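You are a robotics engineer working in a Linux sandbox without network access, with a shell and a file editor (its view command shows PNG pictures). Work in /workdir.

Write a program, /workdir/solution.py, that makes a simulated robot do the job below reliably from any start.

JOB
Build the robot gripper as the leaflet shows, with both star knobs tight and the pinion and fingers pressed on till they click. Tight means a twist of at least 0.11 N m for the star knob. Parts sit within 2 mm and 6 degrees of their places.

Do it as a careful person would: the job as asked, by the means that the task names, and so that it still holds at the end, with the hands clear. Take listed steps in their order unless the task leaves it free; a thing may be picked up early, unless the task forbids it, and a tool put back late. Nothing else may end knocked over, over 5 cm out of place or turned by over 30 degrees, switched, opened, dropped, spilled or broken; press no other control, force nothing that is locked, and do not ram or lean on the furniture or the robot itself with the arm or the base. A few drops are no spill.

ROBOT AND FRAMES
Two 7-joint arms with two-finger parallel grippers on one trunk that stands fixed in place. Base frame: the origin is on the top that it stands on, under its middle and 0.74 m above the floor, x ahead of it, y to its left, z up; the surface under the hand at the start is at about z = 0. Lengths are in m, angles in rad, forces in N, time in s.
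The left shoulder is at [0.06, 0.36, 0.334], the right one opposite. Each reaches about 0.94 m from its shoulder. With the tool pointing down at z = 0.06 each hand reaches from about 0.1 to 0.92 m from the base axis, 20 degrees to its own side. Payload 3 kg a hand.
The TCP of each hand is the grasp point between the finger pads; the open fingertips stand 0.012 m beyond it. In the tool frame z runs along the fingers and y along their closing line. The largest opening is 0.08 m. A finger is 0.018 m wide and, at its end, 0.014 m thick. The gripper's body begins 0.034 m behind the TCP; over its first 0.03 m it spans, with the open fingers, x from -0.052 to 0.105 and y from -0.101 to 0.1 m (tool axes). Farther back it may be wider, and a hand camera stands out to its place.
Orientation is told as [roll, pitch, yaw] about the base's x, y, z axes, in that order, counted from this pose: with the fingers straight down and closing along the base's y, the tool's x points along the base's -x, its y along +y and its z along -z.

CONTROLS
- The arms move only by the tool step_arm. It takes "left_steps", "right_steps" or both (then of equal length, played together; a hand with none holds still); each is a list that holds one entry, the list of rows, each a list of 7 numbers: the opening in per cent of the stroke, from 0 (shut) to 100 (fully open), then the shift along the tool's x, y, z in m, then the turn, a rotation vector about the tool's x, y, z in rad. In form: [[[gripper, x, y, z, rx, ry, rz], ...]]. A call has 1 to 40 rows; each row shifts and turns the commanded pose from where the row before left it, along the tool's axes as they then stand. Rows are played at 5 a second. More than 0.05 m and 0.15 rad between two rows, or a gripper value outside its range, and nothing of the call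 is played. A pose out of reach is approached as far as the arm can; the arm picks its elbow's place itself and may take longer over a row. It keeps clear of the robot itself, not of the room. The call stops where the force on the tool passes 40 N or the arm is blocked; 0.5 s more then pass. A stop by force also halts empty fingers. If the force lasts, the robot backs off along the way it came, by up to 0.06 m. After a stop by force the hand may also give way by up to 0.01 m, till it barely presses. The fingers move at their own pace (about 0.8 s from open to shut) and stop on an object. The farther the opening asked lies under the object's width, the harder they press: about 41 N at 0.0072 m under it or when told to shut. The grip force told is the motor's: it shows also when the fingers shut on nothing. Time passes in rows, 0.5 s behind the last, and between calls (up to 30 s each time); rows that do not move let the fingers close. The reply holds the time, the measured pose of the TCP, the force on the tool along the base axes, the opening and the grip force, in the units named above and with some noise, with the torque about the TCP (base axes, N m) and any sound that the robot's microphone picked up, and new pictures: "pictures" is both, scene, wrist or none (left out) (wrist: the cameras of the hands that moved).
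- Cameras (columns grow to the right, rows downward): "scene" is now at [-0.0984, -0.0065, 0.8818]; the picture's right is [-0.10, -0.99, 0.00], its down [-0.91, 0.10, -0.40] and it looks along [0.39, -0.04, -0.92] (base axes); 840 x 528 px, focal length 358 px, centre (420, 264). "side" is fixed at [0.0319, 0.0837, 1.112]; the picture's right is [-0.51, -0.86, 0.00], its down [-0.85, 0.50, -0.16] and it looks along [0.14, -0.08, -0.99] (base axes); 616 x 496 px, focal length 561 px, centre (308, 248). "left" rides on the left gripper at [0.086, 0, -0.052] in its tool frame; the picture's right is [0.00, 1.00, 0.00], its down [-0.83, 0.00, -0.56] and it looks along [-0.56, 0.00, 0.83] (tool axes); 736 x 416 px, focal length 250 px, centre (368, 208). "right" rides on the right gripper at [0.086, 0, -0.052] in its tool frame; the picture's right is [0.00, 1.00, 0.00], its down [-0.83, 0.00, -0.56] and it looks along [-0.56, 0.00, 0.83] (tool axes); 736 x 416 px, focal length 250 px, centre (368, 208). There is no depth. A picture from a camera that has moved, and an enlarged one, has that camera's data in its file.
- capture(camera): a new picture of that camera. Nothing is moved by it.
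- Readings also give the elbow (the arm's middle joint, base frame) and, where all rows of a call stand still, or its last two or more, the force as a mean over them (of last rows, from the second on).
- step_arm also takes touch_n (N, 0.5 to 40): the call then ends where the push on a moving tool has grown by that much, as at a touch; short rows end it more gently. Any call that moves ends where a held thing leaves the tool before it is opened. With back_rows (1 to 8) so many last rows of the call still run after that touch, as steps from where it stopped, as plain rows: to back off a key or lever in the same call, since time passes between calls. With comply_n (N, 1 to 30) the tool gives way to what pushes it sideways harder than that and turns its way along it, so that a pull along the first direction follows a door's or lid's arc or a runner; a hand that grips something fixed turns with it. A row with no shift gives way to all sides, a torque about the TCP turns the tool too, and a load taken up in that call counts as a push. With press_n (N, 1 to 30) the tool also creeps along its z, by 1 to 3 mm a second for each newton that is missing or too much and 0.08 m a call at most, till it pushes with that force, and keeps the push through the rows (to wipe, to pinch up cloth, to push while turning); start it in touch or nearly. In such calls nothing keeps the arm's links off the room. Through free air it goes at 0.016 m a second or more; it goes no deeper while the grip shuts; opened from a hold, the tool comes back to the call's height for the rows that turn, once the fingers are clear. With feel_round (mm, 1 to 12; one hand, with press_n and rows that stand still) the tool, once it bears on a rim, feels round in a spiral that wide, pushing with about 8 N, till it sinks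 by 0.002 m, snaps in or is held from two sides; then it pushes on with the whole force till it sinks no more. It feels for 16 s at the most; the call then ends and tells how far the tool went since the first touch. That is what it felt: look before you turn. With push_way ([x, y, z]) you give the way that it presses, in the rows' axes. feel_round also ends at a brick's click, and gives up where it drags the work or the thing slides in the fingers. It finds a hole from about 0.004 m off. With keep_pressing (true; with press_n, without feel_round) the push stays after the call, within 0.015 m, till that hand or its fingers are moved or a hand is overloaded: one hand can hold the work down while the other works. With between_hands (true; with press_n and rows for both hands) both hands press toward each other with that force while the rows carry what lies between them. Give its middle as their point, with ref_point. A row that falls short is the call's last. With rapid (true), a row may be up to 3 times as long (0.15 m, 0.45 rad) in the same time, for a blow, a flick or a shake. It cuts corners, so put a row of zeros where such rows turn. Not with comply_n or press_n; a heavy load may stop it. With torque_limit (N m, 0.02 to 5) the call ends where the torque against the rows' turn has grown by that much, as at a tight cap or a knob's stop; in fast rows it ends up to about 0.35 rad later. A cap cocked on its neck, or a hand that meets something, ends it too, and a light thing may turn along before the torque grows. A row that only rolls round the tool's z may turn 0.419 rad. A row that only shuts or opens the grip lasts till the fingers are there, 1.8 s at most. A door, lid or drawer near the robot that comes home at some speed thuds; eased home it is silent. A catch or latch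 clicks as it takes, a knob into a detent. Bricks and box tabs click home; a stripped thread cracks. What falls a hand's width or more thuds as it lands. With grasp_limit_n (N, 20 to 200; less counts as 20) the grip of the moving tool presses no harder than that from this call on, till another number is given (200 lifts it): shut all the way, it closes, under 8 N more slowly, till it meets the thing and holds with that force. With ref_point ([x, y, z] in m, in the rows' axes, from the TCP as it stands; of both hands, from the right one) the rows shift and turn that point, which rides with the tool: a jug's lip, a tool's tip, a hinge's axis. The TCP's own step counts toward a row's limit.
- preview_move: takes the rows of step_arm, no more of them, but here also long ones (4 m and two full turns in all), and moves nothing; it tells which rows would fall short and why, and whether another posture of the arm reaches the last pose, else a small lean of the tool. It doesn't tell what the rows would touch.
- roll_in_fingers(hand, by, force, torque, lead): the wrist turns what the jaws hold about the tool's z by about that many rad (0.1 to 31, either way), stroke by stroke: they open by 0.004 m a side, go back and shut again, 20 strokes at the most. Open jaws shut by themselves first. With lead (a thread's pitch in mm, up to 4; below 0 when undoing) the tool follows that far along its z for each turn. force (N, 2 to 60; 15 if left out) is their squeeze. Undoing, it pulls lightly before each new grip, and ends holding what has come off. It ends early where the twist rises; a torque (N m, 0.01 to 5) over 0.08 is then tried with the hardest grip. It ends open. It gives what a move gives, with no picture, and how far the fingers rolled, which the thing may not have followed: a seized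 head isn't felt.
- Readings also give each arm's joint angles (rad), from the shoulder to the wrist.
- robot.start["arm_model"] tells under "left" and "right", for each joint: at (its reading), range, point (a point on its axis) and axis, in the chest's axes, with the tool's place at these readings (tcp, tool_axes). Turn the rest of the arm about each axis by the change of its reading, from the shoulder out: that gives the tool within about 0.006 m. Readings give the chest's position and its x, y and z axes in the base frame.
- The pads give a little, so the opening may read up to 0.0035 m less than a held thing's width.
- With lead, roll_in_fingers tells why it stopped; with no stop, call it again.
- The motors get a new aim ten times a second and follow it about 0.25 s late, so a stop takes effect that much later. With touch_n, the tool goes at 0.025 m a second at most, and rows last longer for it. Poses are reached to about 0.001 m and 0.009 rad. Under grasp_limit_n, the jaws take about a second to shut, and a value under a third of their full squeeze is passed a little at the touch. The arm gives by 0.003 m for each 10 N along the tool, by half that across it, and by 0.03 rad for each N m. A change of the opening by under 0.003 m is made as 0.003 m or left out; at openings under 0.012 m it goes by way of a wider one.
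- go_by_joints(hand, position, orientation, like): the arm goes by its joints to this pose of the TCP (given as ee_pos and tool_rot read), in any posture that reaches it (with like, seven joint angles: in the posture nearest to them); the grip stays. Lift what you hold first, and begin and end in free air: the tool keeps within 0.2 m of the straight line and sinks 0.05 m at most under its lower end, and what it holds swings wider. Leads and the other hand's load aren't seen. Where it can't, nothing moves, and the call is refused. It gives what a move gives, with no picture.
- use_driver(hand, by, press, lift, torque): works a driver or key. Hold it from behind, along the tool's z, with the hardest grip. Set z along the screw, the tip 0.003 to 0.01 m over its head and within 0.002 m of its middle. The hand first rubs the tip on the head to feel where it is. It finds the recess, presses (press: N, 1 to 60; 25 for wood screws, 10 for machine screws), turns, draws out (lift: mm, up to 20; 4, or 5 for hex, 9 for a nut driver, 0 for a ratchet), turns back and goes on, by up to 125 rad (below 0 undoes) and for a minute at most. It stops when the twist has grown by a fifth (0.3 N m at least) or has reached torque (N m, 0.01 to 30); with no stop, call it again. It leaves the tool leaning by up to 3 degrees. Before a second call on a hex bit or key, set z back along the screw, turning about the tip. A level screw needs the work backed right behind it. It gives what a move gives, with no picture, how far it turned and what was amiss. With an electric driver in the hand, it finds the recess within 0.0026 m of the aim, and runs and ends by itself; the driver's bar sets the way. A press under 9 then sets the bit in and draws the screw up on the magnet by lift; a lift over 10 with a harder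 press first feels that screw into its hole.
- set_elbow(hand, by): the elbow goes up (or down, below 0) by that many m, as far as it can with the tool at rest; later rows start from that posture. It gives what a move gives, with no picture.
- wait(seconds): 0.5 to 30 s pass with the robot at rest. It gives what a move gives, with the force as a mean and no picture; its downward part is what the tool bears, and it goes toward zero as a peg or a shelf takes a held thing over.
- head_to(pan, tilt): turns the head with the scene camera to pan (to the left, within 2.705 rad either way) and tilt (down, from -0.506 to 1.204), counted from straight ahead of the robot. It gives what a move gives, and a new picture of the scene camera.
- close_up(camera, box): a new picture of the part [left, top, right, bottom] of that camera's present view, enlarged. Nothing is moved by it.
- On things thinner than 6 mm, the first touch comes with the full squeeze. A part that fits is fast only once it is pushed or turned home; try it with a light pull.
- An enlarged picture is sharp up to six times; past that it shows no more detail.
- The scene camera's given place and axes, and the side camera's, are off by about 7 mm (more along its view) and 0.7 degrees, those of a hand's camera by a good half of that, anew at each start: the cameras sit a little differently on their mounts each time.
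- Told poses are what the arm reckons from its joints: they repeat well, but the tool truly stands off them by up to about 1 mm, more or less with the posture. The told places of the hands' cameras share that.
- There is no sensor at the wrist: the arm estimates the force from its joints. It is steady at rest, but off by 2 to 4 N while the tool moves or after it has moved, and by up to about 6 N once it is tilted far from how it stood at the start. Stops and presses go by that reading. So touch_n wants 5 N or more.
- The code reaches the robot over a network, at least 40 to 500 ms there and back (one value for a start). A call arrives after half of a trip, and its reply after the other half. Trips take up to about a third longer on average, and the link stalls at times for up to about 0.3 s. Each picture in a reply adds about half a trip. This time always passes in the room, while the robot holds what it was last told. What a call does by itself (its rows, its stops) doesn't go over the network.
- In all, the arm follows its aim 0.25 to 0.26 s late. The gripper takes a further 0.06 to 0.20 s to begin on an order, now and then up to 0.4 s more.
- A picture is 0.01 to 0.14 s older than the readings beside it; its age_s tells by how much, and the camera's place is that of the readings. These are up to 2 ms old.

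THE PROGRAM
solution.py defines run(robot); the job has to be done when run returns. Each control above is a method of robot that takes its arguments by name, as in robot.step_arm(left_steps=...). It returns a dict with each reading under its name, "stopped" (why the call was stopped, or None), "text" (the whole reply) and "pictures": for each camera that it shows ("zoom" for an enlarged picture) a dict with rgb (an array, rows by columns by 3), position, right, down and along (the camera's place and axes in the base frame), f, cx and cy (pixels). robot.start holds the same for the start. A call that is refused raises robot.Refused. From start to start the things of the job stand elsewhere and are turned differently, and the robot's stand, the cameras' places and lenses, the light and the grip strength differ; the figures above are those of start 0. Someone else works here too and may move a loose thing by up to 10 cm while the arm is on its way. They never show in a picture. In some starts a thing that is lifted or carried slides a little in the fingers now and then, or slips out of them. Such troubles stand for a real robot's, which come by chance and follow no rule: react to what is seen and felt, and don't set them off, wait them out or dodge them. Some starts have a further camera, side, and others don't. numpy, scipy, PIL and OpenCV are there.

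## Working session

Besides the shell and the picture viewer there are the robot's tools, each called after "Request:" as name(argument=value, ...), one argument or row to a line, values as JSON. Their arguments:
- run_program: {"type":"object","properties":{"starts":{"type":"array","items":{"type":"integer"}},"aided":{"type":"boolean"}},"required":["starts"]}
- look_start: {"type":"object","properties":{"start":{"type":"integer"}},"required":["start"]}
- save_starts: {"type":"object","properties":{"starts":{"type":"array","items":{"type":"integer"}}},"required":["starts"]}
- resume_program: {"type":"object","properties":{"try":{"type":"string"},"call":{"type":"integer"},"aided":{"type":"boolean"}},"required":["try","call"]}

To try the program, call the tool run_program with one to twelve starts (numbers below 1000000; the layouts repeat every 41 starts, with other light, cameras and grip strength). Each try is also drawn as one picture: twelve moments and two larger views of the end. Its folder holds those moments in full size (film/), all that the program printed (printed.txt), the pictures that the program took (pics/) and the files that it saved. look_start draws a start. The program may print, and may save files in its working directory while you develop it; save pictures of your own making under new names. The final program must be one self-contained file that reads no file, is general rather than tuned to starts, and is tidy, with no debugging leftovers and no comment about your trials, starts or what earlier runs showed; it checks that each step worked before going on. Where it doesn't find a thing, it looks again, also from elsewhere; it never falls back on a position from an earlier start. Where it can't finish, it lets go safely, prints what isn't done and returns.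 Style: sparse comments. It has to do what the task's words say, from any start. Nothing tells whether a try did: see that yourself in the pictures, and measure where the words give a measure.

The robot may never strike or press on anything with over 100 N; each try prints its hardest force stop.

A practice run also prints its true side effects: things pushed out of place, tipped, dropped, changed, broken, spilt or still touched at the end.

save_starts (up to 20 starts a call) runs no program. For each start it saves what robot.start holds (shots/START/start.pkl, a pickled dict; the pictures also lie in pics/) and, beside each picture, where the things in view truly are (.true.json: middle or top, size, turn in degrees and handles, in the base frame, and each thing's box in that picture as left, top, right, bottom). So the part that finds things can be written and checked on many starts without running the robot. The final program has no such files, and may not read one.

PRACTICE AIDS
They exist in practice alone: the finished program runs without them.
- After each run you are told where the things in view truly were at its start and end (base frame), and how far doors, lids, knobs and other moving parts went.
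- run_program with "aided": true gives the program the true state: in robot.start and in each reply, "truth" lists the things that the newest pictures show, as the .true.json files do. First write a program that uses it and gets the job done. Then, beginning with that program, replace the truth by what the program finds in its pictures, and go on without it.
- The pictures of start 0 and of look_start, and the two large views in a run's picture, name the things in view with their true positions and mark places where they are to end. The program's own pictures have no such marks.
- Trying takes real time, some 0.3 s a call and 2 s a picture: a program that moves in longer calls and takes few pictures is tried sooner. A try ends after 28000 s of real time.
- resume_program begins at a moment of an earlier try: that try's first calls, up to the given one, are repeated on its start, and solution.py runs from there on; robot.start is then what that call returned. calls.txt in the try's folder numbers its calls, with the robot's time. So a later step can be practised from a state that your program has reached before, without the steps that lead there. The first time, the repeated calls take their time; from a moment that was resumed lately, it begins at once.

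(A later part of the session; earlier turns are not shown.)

```bash
cd /workdir && cat src/70_handling.py
```

```text
# ---------------------------------------------------------------- taking parts up and setting them down

RISE = 0.07
HOME = np.array([0.33, 0.0, 0.0])
Grip = namedtuple("Grip", "T width cost put rest", defaults=(0.0, np.eye(4), np.eye(4)))
Pick = namedtuple("Pick", "cost arm thing T grip back q")

# The point, closing line and width for turning a part over or moving it aside.
PINCHES = {"body": [((x, 0, 35), Y, 56) for x in (0, 25, -25)],
           "servo": [((0, 0, 24), Y, 20), ((0, 0, 27), X, 54)],
           "pinion": [((0, 0, 4), rz(PI / 16) @ Y, 26.2)],
           "rack": [((0, 0, 9), X, 72), ((30, 0, 33), Y, 7), ((0, 1.6, 9), Y, 13.4), ((-28, 1.6, 9), Y, 13.4)],
           "spacer": [((0, 0, 13.5), Y, 12)],
           "cover": [((x, 0, 10), Y, 56) for x in (0, 25, -25, 50, -50)],
           "knob": [((0, 0, 8.6), X, 21), ((0, 0, 8.6), Y, 18.4)],
           "finger": [((0, 0, 42), Y, 14), ((0, 0, 42), X, 8), ((0, 19, 8), Z, 16), ((0, 9.2, 8), Y, 34.5)],
           "tip": [((0, 0, 14), X, 14.7), ((0, 0, 14), Y, 20.6)]}
LEANS = list(itertools.product([0] + [s * a for a in (15, *range(25, 66, 5)) for s in (1, -1)], (0, 7, -7, 14, -14, 21, -21), [0]))
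FLIPS = list(itertools.product(range(-55, 56, 4), [0], (0, 6, 12)))


def pad_height(T, width):
    """How high the jaws' lowest corner is over the table."""
    return T[2, 3] + 12.3 * MM * T[2, 2] - 9.3 * MM * abs(T[2, 0]) - (width / 2 + 0.02) * abs(T[2, 1])


def palm_height(T):
    return (put(T, PALM_BALLS[:, :3])[:, 2] - PALM_BALLS[:, 3]).min()


def fouls(shape, G, width):
    """Whether jaws at G would meet a part anywhere but on the faces that they are to hold."""
    jaw = np.array(list(itertools.product(np.linspace(-9, 9, 5), width / 2 + np.array([1.5, 6, 12]), np.linspace(-4, 12, 5))))
    P = put(G, np.vstack([jaw, jaw * [1, -1, 1]]) * MM)
    return any(((P @ hull[:, :3].T + hull[:, 3]).max(1) < MM).any() for _, hull in shape.solids)


def regrips(kind, T):
    """Grips by which a part that lies as in T can be set down the same way up, or more upright."""
    shape, up, found = SHAPES[kind], T[2, :3], []
    bulk = [box(at(), *b) for b in BULK[kind]]
    for (point, axis, width), rest in itertools.product(PINCHES[kind], RESTS[kind][kind == "cover":]):
        goal = rest[2, :3]
        plain = up @ goal > 0.98
        if max(abs(axis @ up), abs(axis @ goal)) > 0.3 or not (plain or goal[2] > up[2] + 0.5) or up @ goal < -0.5:
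            continue
        rest = pose(-put(rest, shape.middle) * [1, 1, 0]) @ rest
        for (tilt, roll, short), y in itertools.product(np.radians(LEANS if plain else FLIPS), (axis, -axis)):
            z = -turn(y * tilt) @ unit(up - y * (y @ up))
            square = np.c_[np.cross(y, z), y, z]
            G = pose(np.array(point) * MM, turn(np.cross(y, up) * roll) @ square)
            leaning = grounded(shape, rest @ pose(R=turn(y * short * np.sign(np.cross(up, goal) @ y))))
            for S in (T, leaning):
                height = min(pad_height(S @ G, width * MM), palm_height(S @ G) - MM if plain else 1)
                G[:3, 3] += unit(S[2, :3] - y * (y @ S[2, :3])) * max(1.5 * MM - height, 0)
            room = min(palm_height(T @ G), palm_height(leaning @ G))
            # Each pad has to meet the part well inside its own edges.
            pads = put(G, [(0, s * (width / 2 - 1) * MM, z * MM) for s in (1, -1) for z in (0, 5, 10)])
            if (room > 2 * MM and (clearance(bulk, put(G, PALM_BALLS[:, :3])) > PALM_BALLS[:, 3] + MM).all()
                    and clearance(bulk, pads).reshape(2, 3).min(1).max() < 3 * MM
                    and not fouls(shape, pose(G[:3, 3], square), width)):
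                cost = abs(tilt) * plain + 15 * abs(roll) + 6 * short + max(1 - room / 0.01, 0)
                found.append(Grip(G, width * MM, cost + abs(point[0]) / 100 + abs(axis @ X) * 0.3, leaning, rest))
    return found


def rubs(thing):
    """Grips by which the shut fingertips bear on top of a thing, if it has a broad top."""
    B, half = thing.boxes()[0]
    top, found = B[:3, 3] + UP * (np.abs(B[2, :3]) @ half), []
    if top[2] > put(thing.T, thing.shape.corners)[:, 2].max() - 3 * MM:
        for yaw, tilt in itertools.product(np.arange(16) * PI / 8, np.radians((0, 20, -20, 30, -30, 40, -40, 50, -50))):
            G = pose(top, rz(yaw) @ turn(Y * tilt) @ DOWN)
            found.append(Grip(inv(thing.T) @ G @ at(9.3 * np.sign(G[2, 0]), 0, -12.3), 0.0, abs(tilt)))
    return found


class Handler(Scout):
    def picks(self, thing, T, choices, enough=8):
        """Some ways to take the thing from the pose T by these (cost, arm, grip), the best first."""
        spins, spaces, options, found = SPINS.get(thing.kind, 1) if abs(T[2, 2]) > 0.98 else 1, {}, [], []
        T = lifted(T, max(-put(T, thing.shape.corners)[:, 2].min(), 0))
        for (cost, arm, grip), spin in itertools.product(choices, range(spins)):
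            S = T @ at(yaw=2 * PI * spin / spins)
            G = lifted(S @ grip.T, max(MM - pad_height(S @ grip.T, grip.width), 0))
            spaces.setdefault((arm, grip.width), []).append((cost + grip.cost, S, G, grip))
        for (arm, width), group in spaces.items():
            space = self.space(arm, width + 12 * MM, [thing])
            rooms = space.tool_room([G for _, _, G, _ in group])
            options += [(cost + tightness(room), arm, space, *rest) for room, (cost, *rest) in zip(rooms, group) if room > MM]
        for _, arm, space, S, G, grip in sorted(options, key=lambda o: o[0])[:40 * enough]:
            if sum(pick.arm is arm for pick in found) < enough:
                for cost, back, q in itertools.islice(self.ways_out(arm, space, thing, S, G), 1):
                    cost += min(c for c, a, g in choices if a is arm and g is grip) + grip.cost + self.effort(arm, q)
                    found.append(Pick(cost, arm, thing, S, grip._replace(T=inv(S) @ G), back, q))
        return sorted(found, key=lambda p: p.cost)

    def ways_out(self, arm, space, thing, T, G):
        """Yields (cost, way, posture) for straight ways up from a grip, from whose end the thing is in view."""
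        if not len(postures(arm.hand, G)):
            return
        load = filling(thing.boxes(T))
        for slant in (0, 0.6, -0.6, 1.05, -1.05):
            back = turn(G[:3, 1] * slant) @ UP * (RISE + 0.025 * abs(slant))
            x, y, z = put(inv(pose(back) @ G @ CAMERA), put(T, thing.shape.middle))
            if abs(x) < z and abs(y) < 0.65 * z and space.gap(carried(pose(back), load)) > 0:
                lane = space.lane(G, back)
                if lane:
                    yield lane[0] + abs(slant), back, lane[1]

    def crowding(self, thing, places):
        """What it costs to have the thing at these (x, y, heading), among the other things."""
        long = thing.kind in ("body", "cover")
        ways = np.c_[np.cos(places[:, 2]), np.sin(places[:, 2]), 0 * places[:, 2]]
        spine = (places * [1, 1, 0] + UP * 0.01)[:, None] + ways[:, None] * np.linspace(-0.05, 0.05, 5)[:, None] * long
        cost = np.zeros(len(places))
        for other in self.everything([thing]):
            gap = clearance(other.boxes(), spine).min(1) - (0.032 if long else thing.shape.radius)
            reach = 0.11 if other.kind in ("body", "finger", "leaflet", "carton") else 0.06
            cost += np.where(gap > 0.012, 2 * np.maximum(1 - gap / reach, 0) ** 2, np.inf)
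        return cost

    def free_places(self, thing):
        """(cost, frame) for some free places on the table."""
        places = np.array(list(itertools.product(np.arange(0.2, 0.47, 0.02), np.arange(-0.4, 0.41, 0.02),
                                                 np.arange(12) * PI / 6)))
        away = np.linalg.norm(places[:, :2] - HOME[:2], axis=1)
        if thing.kind == "body":
            cost = 60 * away ** 2 + 0.6 * np.cos(places[:, 2]) ** 2
        else:
            cost = 4 * away ** 2 + np.linalg.norm(places[:, :2] - thing.middle[:2], axis=1)
        cost += self.crowding(thing, places)
        found = []
        while len(found) < 72 and cost.min() < np.inf:
            x, y, yaw = places[cost.argmin()]
            found.append((cost.min(), pose((x, y, 0), rz(yaw))))
            cost[(np.abs(places - (x, y, yaw)) < (0.07, 0.07, 0.1)).all(1)] = np.inf
        return found

    def berths(self, arm, thing, grip, places):
        """(cost, frame, posture) for those places at which a thing in that grip can be set down."""
        space = self.space(arm, grip.width + 12 * MM, [thing])
        lanes = [(cost, F, space.lane(self.landing(F, grip, grip.T), UP * RISE)) for cost, F in places]
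        return [(cost + lane[0], F, lane[1]) for cost, F, lane in lanes if lane]

    @staticmethod
    def landing(frame, grip, G):
        T = frame @ grip.put @ G
        return lifted(T, max(MM - pad_height(T, grip.width), 0))

    def plan_shift(self, thing, prospect):
        """The best (pick, frame, posture) to move a thing to a pose whose prospect is not None."""
        grips, places, options, plans, prospects = regrips(thing.kind, thing.T), self.free_places(thing), [], [], {}
        for arm, rises in itertools.product(self.arms, (True, False)):
            choices = [(5 * (not arm.calibrated), arm, grip) for grip in grips
                       if (grip.rest[2, 2] > thing.T[2, 2] + 0.3) == rises]
            for pick in self.picks(thing, thing.T, choices)[:4 if rises else 2]:
                options += [(pick.cost + cost + 0.12 * dist(pick.q, q) + 3 * (1 - pick.grip.rest[2, 2]), pick, F, q)
                            for cost, F, q in self.berths(arm, thing, pick.grip, places)]
        for cost, pick, F, q in sorted(options, key=lambda o: o[0]):
            key = (F @ pick.grip.rest).tobytes()
            if key not in prospects:
                prospects[key] = prospect(F @ pick.grip.rest)
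            if prospects[key] is not None:
                plans.append((cost + prospects[key], pick, F, q))
            if len(plans) > 4 or len(prospects) > 40:
                break
        note("  shift", thing.kind, len(grips), len(options), len(prospects), [round(p[0], 1) for p in plans])  #DEV
        return min(plans, key=lambda p: p[0])[1:] if plans else None

    def shift(self, thing, prospect):
        """Turns or moves a thing, and tells whether it found a way to try."""
        plan = self.plan_shift(thing, prospect)
        if plan and self.take(plan[0]):
            self.put_down(plan[0].arm, plan[0].grip, *plan[1:])
        return bool(plan)

    def approach(self, pick):
        """Goes over a thing, and gives the pick as it is from close by, with the picture; None if it doesn't suit."""
        arm, thing = pick.arm, pick.thing
        self.calibrate(arm)
        arm.jaws(pick.grip.width + 12 * MM)
        self.engage(arm, pick.q)
        steep = self.identify(arm, thing)
        self.glance(arm)
        for again in self.picks(thing, thing.T, [(0, arm, pick.grip)], 16) if thing.T[2, :3] @ pick.T[2, :3] > 0.98 else ():
            way = offset(arm.T, pose(again.back) @ again.T @ again.grip.T)
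            if dist(way[:3]) < 0.04 and dist(way[3:]) < 0.6 and apart(arm.hand, again.q, arm.q) < 0.2:
                thing.T = again.T
                return again, steep
        return None

    @staticmethod
    def descend(pick, goal):
        arm, top = pick.arm, pose(0.85 * pick.back) @ goal
        arm.play(arm.line(arm.aim, top, 0.02) + arm.line(top, goal, 0.005), touch_n=12)
        if dist(arm.T[:3, 3], goal[:3, 3]) > 3 * MM:
            arm.barred.append(pick.T @ pick.grip.T)
            raise Trouble(f"something is in the way next to the {pick.thing.kind}")

    def take(self, pick):
        close = self.approach(pick)
        if close:
            self.grasp(*close)
        return bool(close)

    def plan_drag(self, thing, prospect):
        """The best (pick, way) to draw a thing over the table to a pose whose prospect is not None."""
        picks = self.picks(thing, thing.T, [(0, arm, grip) for grip in rubs(thing) for arm in self.arms])[:4]
        for length in (0.008, 0.014, 0.022, 0.035, 0.05, 0.07) if picks else ():
            ways = [rz(a) @ X * length for a in np.arange(12) * PI / 6]
            costs = [(prospect(pose(way) @ thing.T), way * (1 + 0.004 / length)) for way in ways]
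            for _, way in sorted((c for c in costs if c[0] is not None), key=lambda c: c[0]):
                for pick in picks:
                    if self.space(pick.arm, 0.0, [thing]).lane(pick.T @ pick.grip.T, way):
                        return pick, way
        return None

    def drag(self, thing, prospect):
        """Draws a thing out of a corner with the fingertips, and tells whether it found a way to try."""
        plan = self.plan_drag(thing, prospect)
        close = plan and self.approach(plan[0])
        if close:
            pick, way, arm = close[0], plan[1], plan[0].arm
            arm.shut(0.0)
            self.descend(pick, lifted(pick.T @ pick.grip.T, 5 * MM))
            arm.glide(lifted(arm.aim, -9 * MM), 0.001, touch_n=6)
            arm.play([lifted(arm.aim, -1.5 * MM)] + arm.line(arm.aim, pose(way - UP * 1.5 * MM) @ arm.aim, 0.003))
            thing.T = pose(way) @ thing.T
            arm.rise(RISE)
            arm.jaws(0.04)
            self.identify(arm, thing)
        return bool(plan)

    def grasp(self, pick, steep):
        arm, thing, grip = pick.arm, pick.thing, pick.grip
        self.descend(pick, thing.T @ grip.T)
        low = arm.look(thing.points(), 0.004)
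        thing.T, _ = triangulate(steep, low, thing.shape, thing.T, thing.spin)
        snap("low_" + thing.kind, low, [(thing.shape, thing.T)])  #DEV
        aside = ((thing.T @ grip.T)[:3, 3] - arm.T[:3, 3]) * [1, 1, 0]
        if dist(aside) > 1.5 * MM:
            arm.glide(pose(aside) @ arm.aim, 0.005)
        if not arm.shut(grip.width):
            raise Trouble(f"the jaws didn't get hold of the {thing.kind}")
        view = arm.look(thing.points(), 0.004)
        T, quality = slide(view, thing.shape, thing.T, 0.0025, thing.spin, sink=0)
        snap("shut_" + thing.kind, view, [(thing.shape, T)])  #DEV
        note("  shut", thing.kind, arm.width, round(quality, 2), mm(offset(thing.T, T)), "hold", mm(offset(inv(grip.T), inv(view.tool) @ T)))  #DEV
        if thing.kind == "cover" and T[2, 3] > 6 * MM:
            self.clutter.append(Clutter(lifted(T, -T[2, 3]), (0.072, 0.072, 0.012)))
        self.things.remove(thing)
        arm.load, arm.hold, arm.grip = thing, inv(view.tool) @ (T if quality > 0.15 else thing.T), grip
        arm.glide(pose(pick.back) @ arm.aim)

    def has_slid(self, arm):
        """Whether a picture shows the held part elsewhere in the jaws than it was."""
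        shape = merged([(arm.load.shape, arm.hold)])
        view = arm.look(arm.load.points(arm.T @ arm.hold), 0.006)
        view.screens.pop()
        _, still = refine([view], shape, view.tool, np.full(6, 1e-6))
        T, moved = locate(view, shape, view.tool, (0.003, 0, 0.006, 0, 0.12, 0), (0.003, 0.0005, 0.006, 0.003, 0.12, 0.01))
        before, after = (view.project(put(S, shape.P)) for S in (view.tool, T))
        slip = np.linalg.norm(after - before, axis=1).mean() / view.scale(put(T, shape.middle))
        snap("held_" + arm.load.kind, view, [(shape, T)])  #DEV
        note("  held", arm.load.kind, round(still, 2), round(moved, 2), mm(slip), mm(offset(view.tool, T)), "w", arm.width)  #DEV
        return moved > still + 0.05 and slip > 0.6 * MM or moved > still + 0.2 and dist(T[:3, 3], view.tool[:3, 3]) > 1.2 * MM

    def let_go(self, arm, spare):
        width, arm.load, arm.aim = arm.grip.width, None, arm.T
        arm.jaws(width + spare)

    def put_down(self, arm, grip, frame, q):
        thing = arm.load
        self.engage(arm, q)
        goal = self.landing(frame, grip, inv(arm.hold))
        top, near = lifted(goal, RISE - 0.01), lifted(goal, 8 * MM)
        arm.play(arm.line(arm.aim, top, 0.02) + arm.line(top, near, 0.005), touch_n=10)
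        arm.glide(lifted(goal, -2 * MM), 0.001, touch_n=6)
        note("  put", thing.kind, mm(offset(goal, arm.T)), "height", mm(arm.T[2, 3] - goal[2, 3]), arm.read("contact_force"))  #DEV
        if arm.T[2, 3] - goal[2, 3] > 0.012:
            self.clutter.append(Clutter(frame, (0.04, 0.04, 0.03)))
            raise Trouble(f"something is in the way under the {thing.kind}")
        thing.T = frame @ grip.rest
        self.things.append(thing)
        self.let_go(arm, 12 * MM)
        arm.rise(RISE)

    def berth(self, arm):
        """A free place for what an arm holds, and the posture over it."""
        arm.load.T = arm.T @ arm.hold
        berths = self.berths(arm, arm.load, arm.grip, self.free_places(arm.load))
        if not berths:
            raise Trouble(f"there is no free place for the {arm.load.kind}")
        return min(berths, key=lambda b: b[0] + self.effort(arm, b[2]))[1:]

    def put_aside(self, arm):
        self.put_down(arm, arm.grip, *self.berth(arm))

    def lower(self, arm):
        """Sets what an arm holds on whatever is under it."""
        arm.glide(lifted(arm.T, -arm.T[2, 3]), 0.003, touch_n=8)
        self.let_go(arm, 12 * MM)
        arm.rise(RISE)

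    def fallen(self, kind):
        """The outlines of what may be a part that lies on the body, each at its height."""
        body, sights, found = self.body, [], []
        for arm in self.hover(body.middle, 0.16, 2):
            view = arm.look(body.points(), 0.04)
            T, quality = slide(view, body.shape, body.T, 0.006, body.spin)
            body.T = T if quality > 0.15 else body.T
            known = [(SHAPES[k], t.T @ S) for t in self.things for k, S in t.members if k == kind]
            sights.append([(view, uv) for uv in strays(view, colours(view, self.tone), kind, known) if quality > 0.15])
            keep_sight(self, kind, view, quality, sights[-1])  #DEV
        heights = np.arange(0.004, 0.11, MM)[:, None]
        for (a, here), (b, there) in itertools.product(*sights) if len(sights) == 2 else ():
            gaps = np.linalg.norm(a.ground(here.mean(0), heights) - b.ground(there.mean(0), heights), axis=1)
            z = heights[gaps.argmin(), 0]
            outline = np.vstack([a.ground(here, z), b.ground(there, z)])
            note("  stray", len(here), len(there), "gap", mm(gaps.min()), mm(put(inv(body.T), outline.mean(0))))  #DEV
            if gaps.min() < 0.01 and z > 0.022 and clearance(body.boxes(), outline).min() < 0.025:
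                found.append(outline)
        return found

    def pinches(self, outline):
        """Yields (cost, arm, pose, width, posture) for upright grips across an outline that hold nothing else."""
        for arm, yaw, height in itertools.product(self.arms, np.arange(24) * PI / 12, np.arange(6) * 0.003):
            T = pose(outline.mean(0) + UP * height, rz(yaw) @ DOWN)
            x, y, _ = put(inv(T), outline).T
            low, high = np.percentile(y[np.abs(x) < max(0.009, 2 * np.abs(x).min())], (3, 97))
            T, width = T @ pose((0, (low + high) / 2, 0)), high - low
            if width < 0.07 and self.space(arm, width / 2).tool_room(T) > 0:
                lane = self.space(arm, width + 14 * MM).lane(T, UP * RISE)
                if lane:
                    yield 0.3 * lane[0] + 150 * (width + height) - math.log(len(outline)), arm, T, width, lane[1]

    def take_off(self, kind):
        """Takes a part that has fallen on the body to a free place, and gives that place, or None."""
        for _ in range(4):
            options = [pinch for outline in self.fallen(kind) for pinch in self.pinches(outline)]
            if not options:
                break
            _, arm, T, width, q = min(options, key=lambda o: o[0])
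            arm.barred.append(T)
            arm.jaws(width + 14 * MM)
            self.engage(arm, q)
            if not arm.glide(T, 0.004, touch_n=8)["stopped"]:
                arm.glide(lifted(T, -4 * MM), 0.001, touch_n=6)
            arm.shut(width)
            note("take off", kind, mm(put(inv(self.body.T), T[:3, 3])), mm(width), "got", arm.width, "miss", mm(offset(T, arm.T)[:3]))  #DEV
            if arm.width > 3 * MM:
                arm.load, arm.hold = Thing(kind, T), pose(-SHAPES[kind].middle)
                arm.grip = Grip(pose(UP * 0.02, DOWN), arm.width)
            arm.rise(RISE)
            if arm.load:
                frame, q = self.berth(arm)
                self.engage(arm, q)
                self.lower(arm)
                return frame[:3, 3]
        return None

    def seek(self, kind, near=None):
        """Finds a part that has gone astray, beginning with the body if it may have fallen on that."""
        place = self.take_off(kind) if kind != "spacer" and (near is None or dist(near, self.body.middle) < 0.22) else None
        self.search(kind, near if place is None else place)
```

```bash
cd /workdir && cat src/75_plan.py src/90_run.py
```

```text
# ---------------------------------------------------------------- the leaflet's steps and the ways to do them

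def from_above(x, y, z, width, yaws=(0,)):
    return [Grip(at(x, y, z, yaw) @ pose(R=DOWN), width * MM) for yaw in yaws]


# Each part's seat in the body's frame, and the step whose part carries it.
Step = namedtuple("Step", "kind seat parent", defaults=(0,))
STEPS = [Step("body", at()), Step("servo", at(-10, 0, 4)), Step("pinion", at(0, 0, 38)),
         Step("rack", at(0, -19, 30)), Step("rack", at(0, 19, 30, PI)),
         Step("spacer", at(64, 0, 30)), Step("spacer", at(-64, 0, 30)), Step("cover", at(0, 0, 48)),
         Step("knob", at(64, 0, 53)), Step("knob", at(-64, 0, 53)),
         Step("finger", at(30, 0, 54, PI), 3), Step("finger", at(-30, 0, 54), 4),
         Step("tip", at(30, 0, 86, PI), 10), Step("tip", at(-30, 0, 86), 11)]
KNOBS = [n for n, step in enumerate(STEPS) if step.kind == "knob"]

# Heights over the seat in mm: where the part meets the work, how far the hand lowers it, and below which it is in.
Fit = namedtuple("Fit", "grips meets lowest inside touch")
FITS = {"servo": Fit(from_above(0, 0, 38, 20, (0, PI)), 27, 8.5, 11, 12),
        "pinion": Fit(from_above(0, 0, 13, 26.2, [PI / 16]), 8, -1, 4.5, 8),
        "rack": Fit(from_above(30, 0, 32.5, 7, (0, PI)), 16, -0.5, 2.5, 12),
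        "spacer": Fit(from_above(0, 0, 20, 12), 30, 0.5, 3, 12),
        "cover": Fit(from_above(0, 0, 10, 56), 18, 0, 2.5, 12),
        "knob": Fit(from_above(0, 0, 17, 18.4), 7, 2, 6.5, 5),
        "finger": Fit(from_above(0, 0, 28.6, 14, (0, PI)), 12, -1, 8, 10),
        "tip": Fit(from_above(0, 0, 22, 20.6) + from_above(0, 0, 22, 14.7, [PI / 2]), 24, -1, 19, 12)}

# Where the shut fingertips press a part home.
THUMBS = {"servo": from_above(-8, 0, 45.4, 0, (0, PI)), "pinion": from_above(0, 0, 20.3, 0),
          "finger": from_above(0, 20, 28.3, 0, (PI / 2, -PI / 2)), "tip": from_above(0, 0, 40.3, 0, (0, PI / 2))}

# How one hand holds the cover while the other rolls the knob at its +x end to and fro.
HOLDS = [at(-66, 0, 50) @ pose(R=turn((0, -math.radians(tilt), 0)) @ rz(side) @ DOWN)
         for side, tilts in ((PI, (55, 65, 75)), (0, (25, 35, 45))) for tilt in tilts]
HOLD_LANE = 0.05
AWKWARD = 2.8
STROKE = PI / 2
ROLLS = np.linspace(0, STROKE, 4)

Way = namedtuple("Way", "cost arm grip seat q")
Team = namedtuple("Team", "cost arm start q hold holder_q")


class Planner(Handler):
    def used_by(self, n):
        """The things that are off the table by step n."""
        return [t for t in self.things if t.kind in {s.kind for s in STEPS[:n]} - {STEPS[n].kind}]

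    def way_in(self, n, T, arm, grip):
        """The best way for a hand with that grip down to a seat of a body at T, or None."""
        kind, spins, found = STEPS[n].kind, SPINS.get(STEPS[n].kind, 1), []
        space = self.space(arm, grip.width + 8 * MM, self.used_by(n))
        for spin in range(0, spins, math.ceil(spins / 8)):
            seat = STEPS[n].seat @ at(yaw=2 * PI * spin / spins)
            lane = space.lane(T @ seat @ grip.T, UP * (FITS[kind].meets + 50) * MM)
            stroke = FULL_STROKE
            if lane and kind == "knob":
                stroke = space.free_roll(nearest(arm.hand, T @ seat @ grip.T, lane[1])[0])
            if lane and stroke > 2:
                found.append(Way(lane[0] + 0.4 * (FULL_STROKE - stroke) + self.effort(arm, lane[1]), arm, grip, seat, lane[1]))
        return min(found, key=lambda way: way.cost, default=None)

    def ways_in(self, n, T, grips):
        return [way for way in (self.way_in(n, T, arm, grip) for arm in self.arms for grip in grips) if way]

    def team(self, n, T):
        """The best way for one hand to roll a knob of a body at T while the other holds the far end, or None."""
        end, skip, options, teams = at(yaw=PI * (STEPS[n].seat[0, 3] < 0)), self.used_by(n), [], []
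        for arm in (arm for arm in self.arms if (T @ end)[1, 0] * np.sign(FOOT[arm.hand][1]) > 0.2):
            space = self.space(arm, 0.03, skip)
            for start in (end @ at(64, 0, 71, yaw) @ pose(R=DOWN) for yaw in np.arange(12) * PI / 6):
                path = [lifted(T @ start, RISE)] + [T @ start @ at(yaw=a) for a in ROLLS]
                stance = space.tool_room(path).min() > 6 * MM and space.stance(path)
                options += [(*stance, arm, start, path)] if stance else []
        for cost, q, arm, start, path in sorted(options, key=lambda o: o[0]):
            if any(team.cost < cost + 0.5 for team in teams):
                break
            Q = [p for S, a in zip(path, (0, *ROLLS)) for p in nearest(arm.hand, S, q + a * np.eye(7)[6])]
            beside = [balls.reshape(-1, 4) for balls in arm_balls(arm.hand, np.array(Q), hand_balls(0.03))]
            space = self.space(self.other(arm), 0.075, skip, beside)
            lanes = [(space.lane(T @ end @ H, -HOLD_LANE * (T @ end @ H)[:3, 2]), end @ H) for H in HOLDS]
            teams += [Team(cost + lane[0], arm, start, q, hold, lane[1]) for lane, hold in lanes if lane]
        return min((team for team in teams if team.cost < AWKWARD), key=lambda team: team.cost, default=None)

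    def site_cost(self, T):
        """How awkward the worst of the remaining steps is with the body at T; None if one can't be done."""
        worst = 0.0
        for n in range(len(self.body.members), len(STEPS)):
            costs = [way.cost for way in self.ways_in(n, T, FITS[STEPS[n].kind].grips)]
            if not costs:
                return None
            worst = max(worst, min(costs))
        for n in KNOBS[max(len(self.body.members) - 1 - KNOBS[0], 0):]:
            team = self.team(n, T)
            if not team and len(self.body.members) > KNOBS[0]:
                return None
            worst = max(worst, team.cost if team else 2 * AWKWARD)
        return worst

    def good_site(self, T):
        cost = self.site_cost(T)
        return cost if cost is not None and cost < AWKWARD else None

    def move_body(self):
        if len(self.body.members) > 10 or not self.shift(self.body, self.site_cost):
            raise Trouble("there is no way to bring the body to a better place")

    def prospect(self, thing, choices, T):
        """The cost of going on with a thing once it lies at T, or None."""
        if T[2, 2] < 0.98:
            choices = [(2, arm, grip) for grip in regrips(thing.kind, T) if grip.rest[2, 2] > T[2, 2] + 0.3
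                       for arm in self.arms]
        return min((pick.cost for pick in self.picks(thing, T, choices, 2)), default=None)

    def make_room(self, thing, prospect):
        """Looks closer at a thing that no hand gets to, draws it out of its corner, or moves a neighbour away."""
        for arm in self.hover(thing.middle, 0.12, 1) if thing.source else ():
            self.calibrate(arm) if not arm.calibrated else self.identify(arm, thing)
            return self.glance(arm)
        probe_ball = np.array([[*thing.middle[:2], 0.05, 0.0]])
        cornered = min(self.space(arm, 0.0, self.things).gap(probe_ball) for arm in self.arms) < 0.11
        if cornered and self.drag(thing, prospect):
            return None
        gaps = {t: clearance(t.boxes(), thing.middle) for t in self.things if t not in (thing, self.body)}
        for other in sorted((t for t in gaps if gaps[t] < 0.13), key=gaps.get):
            if self.shift(other, lambda T: 0.0 if dist(T[:3, 3], thing.middle) > 0.15 else None):
                return None
        if clearance(self.body.boxes(), thing.middle) > 0.13 or not self.shift(self.body, self.site_cost):
            raise self.forget(thing, f"no hand gets to the {thing.kind}")
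        return None

    def fetch(self, n):
        """Takes a part for step n in a grip that suits its seat, and gives the arm that has it."""
        kind = STEPS[n].kind
        for _ in range(10):
            choices = [way[:3] for way in self.ways_in(n, self.body.T, FITS[kind].grips)]
            things = self.loose(kind)
            things = [t for t in things if t.T[2, 3] > 0.025] or [t for t in things if t.merit > 0.45] or things
            picks = [pick for t in things if t.upright for pick in self.picks(t, t.T, choices)]
            if not choices:
                self.move_body()
            elif not things:
                self.seek(kind)
            elif picks:
                pick = min(picks, key=lambda p: p.cost)
                if self.take(pick):
                    return pick.arm
            elif not any(self.shift(t, partial(self.prospect, t, choices)) for t in things):
                thing = max(things, key=lambda t: t.source is not None)
                self.make_room(thing, partial(self.prospect, thing, choices))
        raise Trouble(f"no way was found to take a {kind}")


# ---------------------------------------------------------------- the whole job

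MISHAPS = (Trouble, ValueError, ArithmeticError, IndexError, cv2.error)


class Job(Builder):
    def back_off(self):
        """Opens the jaws that carry nothing, and lifts the hands out of the work."""
        for arm in self.arms:
            arm.aim = arm.T
            if not arm.load and arm.opening == 0:
                arm.jaws(arm.width + 0.008)
            load = filling(arm.load.boxes(arm.hold) if arm.load else [])
            if arm.T[2, 3] < 0.2 and self.space(arm, arm.width, load=load).tool_room(arm.T) < 0.02:
                arm.rise(RISE)

    def recover(self, trouble):
        place = getattr(trouble, "place", None)
        self.back_off()
        if self.body and self.body not in self.things + [arm.load for arm in self.arms]:
            self.find_body(place)
        elif place is not None:
            self.seek(trouble.kind, place)
        elif self.body:
            self.glance(min(self.arms, key=lambda arm: arm.T[2, 3]), clutter=True)
        for arm in self.arms:
            if arm.load:
                self.put_aside(arm)

    def persist(self, step, attempts=14):
        """Tries a step till it works, and gives the last trouble if it never does."""
        trouble = None
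        for arm in self.arms:
            arm.barred = []
        for _ in range(attempts):
            try:
                if trouble:
                    self.recover(trouble)
                step()
                return None
            except MISHAPS as mishap:
                trouble = mishap
                dump(self, "trouble")  #DEV
                say("TROUBLE", repr(mishap), "" if isinstance(mishap, Trouble) else __import__("traceback").format_exc())  #DEV
        return trouble

    def withdraw(self):
        """Leaves both hands empty and away from the work."""
        self.back_off()
        for arm in self.arms:
            if arm.load:
                self.put_aside(arm)
        for arm in sorted(self.arms, key=lambda arm: -arm.T[2, 3]):
            self.park(arm)

    def set_down_here(self):
        for arm in self.arms:
            if arm.load:
                self.lower(arm)

    def tasks(self):
        found = [("finding the kit", self.prepare)]
        for n, step in enumerate(STEPS[1:], 1):
            found.append((f"fitting a {step.kind}", partial(self.fit, n)))
            if step.kind == "knob":
                found.append(("tightening a knob", partial(self.tighten, n)))
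        return found


def run(robot):
    job = Job(robot)
    tasks = job.tasks()
    tasks = resumed(job, tasks)  #DEV
    for k, (name, step) in enumerate(tasks):
        checkpoint(job, name, len(tasks) - k)  #DEV
        trouble = job.persist(step)
        if trouble:
            print(f"Stopped, since {trouble}. Not done: {', '.join(name for name, _ in tasks[k:])}.")
            break
    else:
        print("The gripper is built.")
    if job.persist(job.withdraw, 2):
        job.persist(job.set_down_here, 1)
        print("The arms could not be parked.")
```

```bash
cd /workdir && cat src/80_build.py; cat dev/hooks.py dev/xdrop.py build.py
```

```text
# ---------------------------------------------------------------- building

PECKS = [(0, 0), (1.2, 0), (-1.2, 0), (0, 1.2), (0, -1.2), (2.4, 0), (-2.4, 0)]
SPIRAL = [(r * math.cos(k * PI / 3), r * math.sin(k * PI / 3)) for k, r in enumerate([0, 0, *np.linspace(0.7, 1.5, 14), 0, 0])]
CLICKING = ("pinion", "finger")
PUSH_FITS = CLICKING + ("tip",)
LOOSE = ("rack", "spacer", "cover")
PITCH = 0.8


class Builder(Planner):
    def __init__(self, robot):
        super().__init__(robot)
        self.clicks, self.slides = 0, 0

    def find_body(self, near=None):
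        if not self.loose("body"):
            self.search("body", near)
        found = max(self.loose("body"), key=lambda t: t.merit)
        self.body = self.body or found
        self.body.T, self.body.source = found.T, found.source
        self.things = [t for t in self.things if t is not found] + [self.body]

    def prepare(self):
        """Finds the kit, and sees to it that the body stands where both hands can work on it."""
        if not self.body:
            self.survey()
            self.find_body()
        self.calibrate(min(self.arms, key=lambda arm: dist(FOOT[arm.hand], self.body.middle)))
        for _ in range(3):
            cost = self.site_cost(self.body.T)
            note("site", self.body.middle, round(heading(self.body.T), 2), cost)  #DEV
            if cost is None:
                self.move_body()
            elif cost < AWKWARD or not self.shift(self.body, self.good_site):
                break
        for arm in self.arms:
            self.calibrate(arm)

    def see_body(self, arm):
        """Measures the body anew, and gives the picture; it has to be about where the hand was sent for."""
        before = self.body.T
        view = self.identify(arm, self.body)
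        moved = offset(before, self.body.T)
        if dist(moved[:3]) > 0.02 or dist(moved[3:]) > 0.3:
            raise Trouble("the body has moved")
        return view

    def measure(self, view, n, ranges):
        """Where a picture shows the part of step n, in the body's frame, and how well."""
        body, screens = self.body, view.screens
        kind, seat = body.members[n]
        view.screens = screens + [(SHAPES[k], body.T @ S) for m, (k, S) in enumerate(body.members) if m != n]
        T, quality = locate(view, SHAPES[kind], body.T @ seat, ranges, 2 * np.array(ranges))
        snap("member_" + kind, view, [(SHAPES[kind], T)])  #DEV
        note("  member", kind, round(quality, 2), mm(offset(body.T @ STEPS[n].seat, T)))  #DEV
        view.screens = screens
        return inv(body.T) @ T, quality

    def line_up(self, arm, n):
        """Brings a held part just over its seat, and gives the seat."""
        body, (kind, _, parent) = self.body, STEPS[n]
        way = self.way_in(n, body.T, arm, arm.grip)
        if not way:
            raise Trouble(f"the {arm.hand} hand can't get to the {kind}'s seat")
        self.engage(arm, way.q)
        steep, seat = self.see_body(arm), way.seat
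        if parent:
            S, quality = self.measure(steep, parent, (0.004, 0.002, 0, 0, 0, 0))
            S = S if quality > 0.25 else body.members[parent][1]
            seat = pose((S - STEPS[parent].seat)[:3, 3] * [1, 1, 0]) @ seat
        if arm.settle(lifted(body.T @ seat, (FITS[kind].meets + 5) * MM) @ inv(arm.hold), 0.005, touch_n=12)["stopped"]:
            raise Trouble(f"the {kind} met something over its seat")
        if self.has_slid(arm) and self.slides < 2:
            self.slides += 1
            raise Trouble(f"the {kind} slid in the jaws")
        if kind != "cover":
            low = arm.look(body.points(), 0.0)
            body.T, _ = triangulate(steep, low, body.shape, body.T, body.spin)
            snap("near_" + kind, low, [(body.shape, body.T)])  #DEV
        return seat

    def sink(self, arm, seat):
        """Lowers the held part into its seat; where it catches, circles under a light push, then tries to the side."""
        kind = arm.load.kind
        fit, goal = FITS[kind], self.body.T @ seat @ inv(arm.hold)
        for x, y in PECKS:
            aim = goal @ at(x, y)
            arm.settle(lifted(aim, (fit.meets + 2) * MM))
            arm.glide(lifted(aim, fit.lowest * MM), np.clip(fit.meets / 16, 0.7, 1.5) * MM, touch_n=fit.touch)
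            note("  in", kind, x, y, mm(offset(self.body.T @ seat, arm.T @ arm.hold)), arm.read("contact_force"))  #DEV
            if kind in PUSH_FITS and arm.T[2, 3] - goal[2, 3] > fit.inside * MM:
                arm.play([arm.aim @ at(*p) for p in SPIRAL], press_n=7)
                note("  spiral", kind, mm(offset(self.body.T @ seat, arm.T @ arm.hold)), arm.read("contact_force"))  #DEV
            if arm.T[2, 3] - goal[2, 3] < fit.inside * MM:
                return
        raise Trouble(f"the {kind} doesn't go in")

    def press(self, arm, kind):
        """Presses harder and harder till the part clicks, or once if it isn't one that does."""
        for force in (14, 22, 30) if kind in CLICKING else (16,):
            arm.play([arm.aim] * 9, press_n=force)
            note("  press", kind, force, mm(arm.T[2, 3]), arm.read("contact_force"), arm.width)  #DEV
            if self.link.clicks > self.clicks:
                break
        arm.ease()

    def wind(self, arm, n):
        """Starts a knob on its thread, bearing lightly on it."""
        arm.glide(lifted(arm.aim, -1.5 * MM))
        arm.roll(self.space(arm, 0.027, self.used_by(n)).free_roll(arm.q))

    def mount(self, n):
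        kind, self.clicks = STEPS[n].kind, self.link.clicks
        arm = self.fetch(n)
        try:
            seat = self.line_up(arm, n)
            self.sink(arm, seat)
        except Lost as lost:
            # A part that slips out right over its seat may have fallen in.
            seat = STEPS[n].seat
            if lost.kind != kind or dist(lost.place[:2], (self.body.T @ seat @ arm.grip.T)[:2, 3]) > 0.006:
                raise
        self.body.set_member(n, kind, lifted(seat, 4.5 * MM * (kind == "knob")))
        held, arm.load, self.slides = arm.load, None, 0
        if held and kind == "knob":
            self.wind(arm, n)
        elif held and kind in PUSH_FITS:
            self.press(arm, kind)
        self.let_go(arm, 8 * MM)
        arm.rise(RISE)

    def painted(self, view, kind, T):
        """Whether a picture has a part's colour where the part would be."""
        return paint(colours(view, self.tone), kind)[silhouette(view, SHAPES[kind], T, view.size[::-1]) > 0].mean() > 0.2

    def inspect(self, n, limit):
        """Tells whether the part of step n lies less than limit over its seat, looking from elsewhere if need be."""
        body, (kind, seat, _) = self.body, STEPS[n]
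        P, seen = put(body.T @ seat, SHAPES[kind].middle), None
        spin = {"spacer": 0, "knob": PI / 6, "pinion": 0.1}.get(kind, 0.03)
        along, aside = (0.006, 0.002) if kind == "rack" else (0.002, max(limit, 0.003))
        near = [arm for arm in self.arms if dist(arm.T[:3, 3], P + UP * RISE) < 0.06]
        for arm in itertools.chain(near, self.hover(P, 0.1, 2)):
            view = self.identify(arm, body)
            S, quality = self.measure(view, n, (along, 0.002, 0.005, 0, 0, spin))
            there = quality > 0.38 if kind in ("spacer", "knob") else quality > 0.25 and self.painted(view, kind, body.T @ S)
            seen = S if there else seen
            if there and S[2, 3] - seat[2, 3] < limit and dist(S[:2, 3], seat[:2, 3]) < aside:
                if kind == "knob":
                    body.set_member(n, kind, pose((*seat[:2, 3], S[2, 3]), S[:3, :3]))
                return True
        if n == len(body.members) - 1 and (seen is None or kind in LOOSE):
            body.drop_member()
            self.things += [] if seen is None else [Thing(kind, body.T @ seen)]
            raise Lost(f"the {kind} isn't in its seat", kind, P * [1, 1, 0] if seen is None else None)
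        return False

    def go_over(self, n, grips):
        """Brings an empty hand over a seat, and gives its way and its picture of the body."""
        ways = self.ways_in(n, self.body.T, grips)
        if not ways:
            self.move_body()
            raise Trouble(f"no hand got to the {STEPS[n].kind}")
        way = min(ways, key=lambda way: way.cost)
        way.arm.jaws(0.027)
        self.engage(way.arm, way.q)
        return way, self.see_body(way.arm)

    def thumb(self, n):
        """Presses a part home with the shut fingertips, and tells whether they went all the way down."""
        kind, height = STEPS[n].kind, 1.0
        (_, arm, grip, seat, _), _ = self.go_over(n, THUMBS[kind])
        arm.shut(0.0)
        goal = self.body.T @ pose(self.body.members[n][1][:3, 3], seat[:3, :3]) @ grip.T
        if not arm.glide(lifted(goal, FITS[kind].inside * MM + 0.004), 0.005, touch_n=12)["stopped"]:
            arm.glide(lifted(goal, -4 * MM), 0.001, touch_n=8)
            self.press(arm, kind)
            if kind in CLICKING and self.link.clicks == self.clicks:
                arm.glide(lifted(arm.T, -0.016), 0.0015, touch_n=39)
            height = arm.T[2, 3] - goal[2, 3]
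            note("  thumb", kind, mm(height))  #DEV
        arm.rise(RISE)
        arm.jaws(0.04)
        return self.link.clicks > self.clicks if kind in CLICKING else height < 1.5 * MM

    def fit(self, n):
        """Does step n, or what is left of it, and checks it."""
        kind = STEPS[n].kind
        if len(self.body.members) == n:
            self.mount(n)
        if kind in CLICKING:
            home = self.inspect(n, 8 * MM) and self.link.clicks > self.clicks
        else:
            home = self.inspect(n, (8 if kind == "knob" else 2.2) * MM)
        if not home and not (kind in THUMBS and self.thumb(n) and self.inspect(n, 8 * MM)):
            raise Trouble(f"the {kind} doesn't go home")

    def twist(self, arm, start, force, torque):
        """Rolls a knob by one stroke from that pose of the hand, and tells whether the twist rose to the torque."""
        if arm.settle(start, 0.028)["stopped"]:
            raise Trouble("the jaws don't get round the knob")
        reply = self.link.call("roll_in_fingers", hand=arm.hand, by=STROKE, force=force, torque=torque, lead=PITCH)
        note("  twist", force, torque, mm(offset(start, arm.T)), np.round(arm.q, 2), [(t["centre"][2], t["yaw"]) for t in _S["truth"] if t["name"] in ("star knob", "gripper body") and t["centre"][2] > 0.02])  #DEV
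        arm.aim = arm.T
        arm.jaws(0.028)
        return "rose to the torque" in reply["text"]

    def screw_down(self, arm, n, start):
        """Runs a knob down, then tells whether the hardest grip feels it tight too, or turns it no further."""
        seat = STEPS[n].seat
        height, headings = self.body.members[n][1][2, 3] - seat[2, 3], []
        for k in range(40):
            if self.twist(arm, lifted(start, max(height - k * PITCH * MM * STROKE / (2 * PI), 0)), 15, 0.14):
                break
        self.body.set_member(n, "knob", seat)
        for _ in range(5):
            if self.twist(arm, start, 60, 0.17):
                return True
            arm.glide(lifted(arm.aim, 0.018))
            view = arm.look(put(self.body.T @ seat, SHAPES["knob"].corners), 0.012)
            S, quality = self.measure(view, n, (0.001, 0.001, 0.003, 0, 0, PI / 6))
            headings.append(heading(S) if quality > 0.25 else math.nan)
            if len(headings) > 1 and abs(wrap(headings[-1] - headings[-2], PI / 3)) < 0.12:
                return True
        return False

    def tighten(self, n):
        """Screws a knob down while the other hand keeps the body from turning."""
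        body, team = self.body, self.team(n, self.body.T)
        if not team:
            self.move_body()
            raise Trouble("the hands didn't get to the knob together")
        arm, holder = team.arm, self.other(team.arm)
        arm.jaws(0.028)
        holder.jaws(0.075)
        self.engage(arm, team.q)
        self.see_body(arm)
        self.travel(holder, team.holder_q)
        if holder.glide(body.T @ team.hold, 0.005, touch_n=12)["stopped"] or not holder.shut(0.056):
            raise Trouble("the other hand doesn't get hold of the cover")
        steep = self.see_body(arm)
        if arm.glide(lifted(body.T @ team.start, 0.018), 0.005, touch_n=12)["stopped"]:
            raise Trouble("something is in the way over the knob")
        body.T, _ = triangulate(steep, arm.look(body.points(), 0.0), body.shape, body.T, body.spin)
        tight = self.screw_down(arm, n, body.T @ team.start)
        arm.rise(RISE)
        holder.jaws(0.075)
        holder.glide(nudge(holder.aim, (0, 0, -HOLD_LANE, 0, 0, 0)))
        if not tight or not self.inspect(n, 2 * MM):
            raise Trouble("the knob doesn't come down tight on the cover")


import os, pickle, time as _time, json as _json
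np.set_printoptions(precision=3, suppress=True, linewidth=200)
_LOG = open("log.txt", "w") if not os.path.exists("/workdir/dev/OFFLINE_" + str(os.getpid())) else None
_S = {"calls": 0, "t": 0.0, "pic": 0, "cap": 1300, "truth": []}


def note(*a):
    line = " ".join(str(x) for x in a)
    if _LOG:
        _LOG.write(f"[{_S['calls']} t{_S['t']:.0f}] {line}\n"); _LOG.flush()


def say(*a):
    note(*a); print(f"[{_S['calls']}]", *a)


def trace(control, arguments, reply):
    _S["calls"] += 1
    if _S["calls"] > _S["cap"]: raise SystemError("too many calls")
    _S["t"] = reply.get("time", _S["t"])
    if reply.get("truth"): _S["truth"] = reply["truth"]
    if control not in ("close_up", "capture"):
        extra = [l for l in reply["text"].splitlines() if not l.startswith(("left_", "right_", "time", "chest", "head pan", "left joints", "right joints"))]
        extra = " | ".join(extra)
        if extra.strip(): note("      >", control, {k: v for k, v in arguments.items() if not k.endswith("steps") and k not in ("like", "position", "orientation")}, extra[:500])


def snap(name, view, items):
    im = view.rgb[..., ::-1].copy()
    for k, (shape, T) in enumerate(items):
        idx, uv, n, w = view.edges(shape, T, margin=0)
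        for p in uv[::2]:
            cv2.circle(im, (int(round(p[0] * 16)), int(round(p[1] * 16))), 12, [(0, 255, 0), (255, 0, 255), (255, 255, 0), (0, 255, 255)][k % 4], -1, cv2.LINE_AA, 4)
    if view.tool is not None: im = im[::-1, ::-1]
    cv2.imwrite(f"s{_S['calls']:04d}_{name}.jpg", im, [cv2.IMWRITE_JPEG_QUALITY, 90])
    pickle.dump(dict(told=view.told, T=view.T, f=view.f, c=view.c, tool=view.tool, poses=[T for _, T in items]), open(f"s{_S['calls']:04d}_{name}.pkl", "wb"))
VERBOSE = False


def mm(x): return np.round(np.asarray(x) * 1000, 1)


def dump(job, name, left=None):
    state = dict(truth=_S["truth"], left=left, tone=job.tone, decoys=job.decoys, clicks=job.link.clicks - job.clicks,
                 things=[(t.kind, t.T, t.merit, t.source is not None, t.members, t is job.body) for t in job.things],
                 bulky=[(t.kind, t.T) for t in job.bulky], walls=[(t.T, t.size) for t in job.walls], clutter=[(t.T, t.size) for t in job.clutter],
                 arms=[dict(mount=a.mount, calibrated=a.calibrated, opening=a.opening, gaps=a.gaps[-30:], aim=a.aim) for a in job.arms],
                 q=[a.q for a in job.arms], loads=[a.load and (a.load.kind, a.hold, tuple(a.grip)) for a in job.arms],
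                 now={k: v for k, v in job.link.now.items() if k not in ("pictures", "truth")})
    pickle.dump(state, open(f"c{_S['calls']:04d}_{name.split()[-1]}.state", "wb"))


def restore(job, state):
    class Source: slack = 0.012
    job.tone, job.decoys, job.things = state["tone"], state["decoys"], []
    for kind, T, merit, source, members, is_body in state["things"]:
        t = Thing(kind, T, merit, Source() if source else None); t.members = members; t.set_member(0, *members[0])
        job.things.append(t)
        if is_body: job.body = t
    job.bulky = [Bulky(k, (*T[:2, 3], heading(T))) for k, T in state["bulky"]]
    job.clutter = [Clutter(T, size) for T, size in state["clutter"]]
    job.walls = [Clutter(T, size) for T, size in state.get('walls', [(pose((0.985, 0, 0)), (0.5, 3, 1.2))])]
    for a, d in zip(job.arms, state["arms"]): vars(a).update(d)


STATE = None
def resumed(job, tasks):
    if not STATE: return tasks
    restore(job, STATE)
    return tasks[-STATE["left"]:]
def checkpoint(job, name, left): note("##", name); dump(job, name, left)
def tell(r):
    return " | ".join(l for l in r["text"].splitlines() if not l.startswith(("left_", "right_", "time", "chest", "head pan", "left joints", "right joints")))[:600]


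def keep_sight(job, kind, view, quality, found):
    note("  sight", kind, round(quality, 2), [len(uv) for _, uv in found])
    im = view.rgb[..., ::-1].copy()
    for _, uv in found: im[uv[:, 1], uv[:, 0]] = (255, 0, 255)
    cv2.imwrite(f"s{_S['calls']:04d}_fallen_{kind}.jpg", im[::-1, ::-1])
    pickle.dump(dict(rgb=view.rgb, told=view.told, T=view.T, f=view.f, c=view.c, tool=view.tool, truth=_S["truth"], tone=job.tone, kind=kind,
                     things=[(t.kind, t.T, t.members) for t in job.things]), open(f"s{_S['calls']:04d}_fallen.pkl", "wb"))


_said = []
def say(*a):
    note(*a)
    line = " ".join(str(x) for x in a).replace("TROUBLE ", "").replace("Trouble", "").strip()
    if _said.count(line) < 2: print(f"[{_S['calls']}]", line)
    _said.append(line)
_line_up = Builder.line_up
_D = {"done": set(), "rng": None}
def _dropping(self, arm, n):
    if _D["rng"] is None:
        _D["rng"] = np.random.default_rng(int(abs(self.body.T[0, 3] * 1e6)))
        _D["plan"] = {k for k in (1, 2, 3, 4, 7, 8, 9, 10, 11, 12, 13) if _D["rng"].random() < (0.17 if k < 8 else 0.3)}
        note("drops", sorted(_D["plan"]))
    rng = _D["rng"]
    if n in _D["done"] or n not in _D["plan"]:
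        return _line_up(self, arm, n)
    _D["done"].add(n)
    kind = STEPS[n].kind
    if rng.random() < 0.25:
        _line_up(self, arm, n)
        say("DROP over seat", kind)
    else:
        way = self.way_in(n, self.body.T, arm, arm.grip)
        self.engage(arm, way.q)
        here = put(inv(self.body.T), put(arm.T @ arm.hold, SHAPES[kind].middle))
        goal = np.array([rng.uniform(-0.045, 0.045), rng.uniform(-0.014, 0.014), here[2]])
        T = pose(self.body.T[:3, :3] @ (goal - here)) @ arm.aim @ at(yaw=rng.uniform(-0.3, 0.3))
        arm.glide(T)
        low = put(arm.T @ arm.hold, SHAPES[kind].corners)[:, 2].min()
        arm.glide(lifted(arm.aim, min(0.03 + self.body.shape.high[2] * (n > 10) + 0.05 * (n <= 10) - low, 0) if n <= 10 else 0), 0.005, touch_n=8)
        say("DROP", kind, mm(goal))
    arm.load = None
    arm.jaws(arm.width + 0.012)
    arm.rise(0.03)
    raise Lost(f"the {kind} was dropped", kind, arm.T[:3, 3] * [1, 1, 0])
Builder.line_up = _dropping
"""build.py [final] [extra files]: concatenates src into solution.py"""
import glob, sys
final = 'final' in sys.argv
text = ''.join(open(f).read() for f in sorted(glob.glob('/workdir/src/[0-9]*.py')))
if final:
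    text = ''.join(l for l in text.splitlines(True) if '#DEV' not in l)
else:
    text += open('/workdir/dev/hooks.py').read()
    for f in sys.argv[1:]:
        text += '\n\n' + open(f).read()
compile(text, 'solution.py', 'exec')
open('/workdir/solution.py', 'w').write(text)
print(len(text.splitlines()), 'lines')
```

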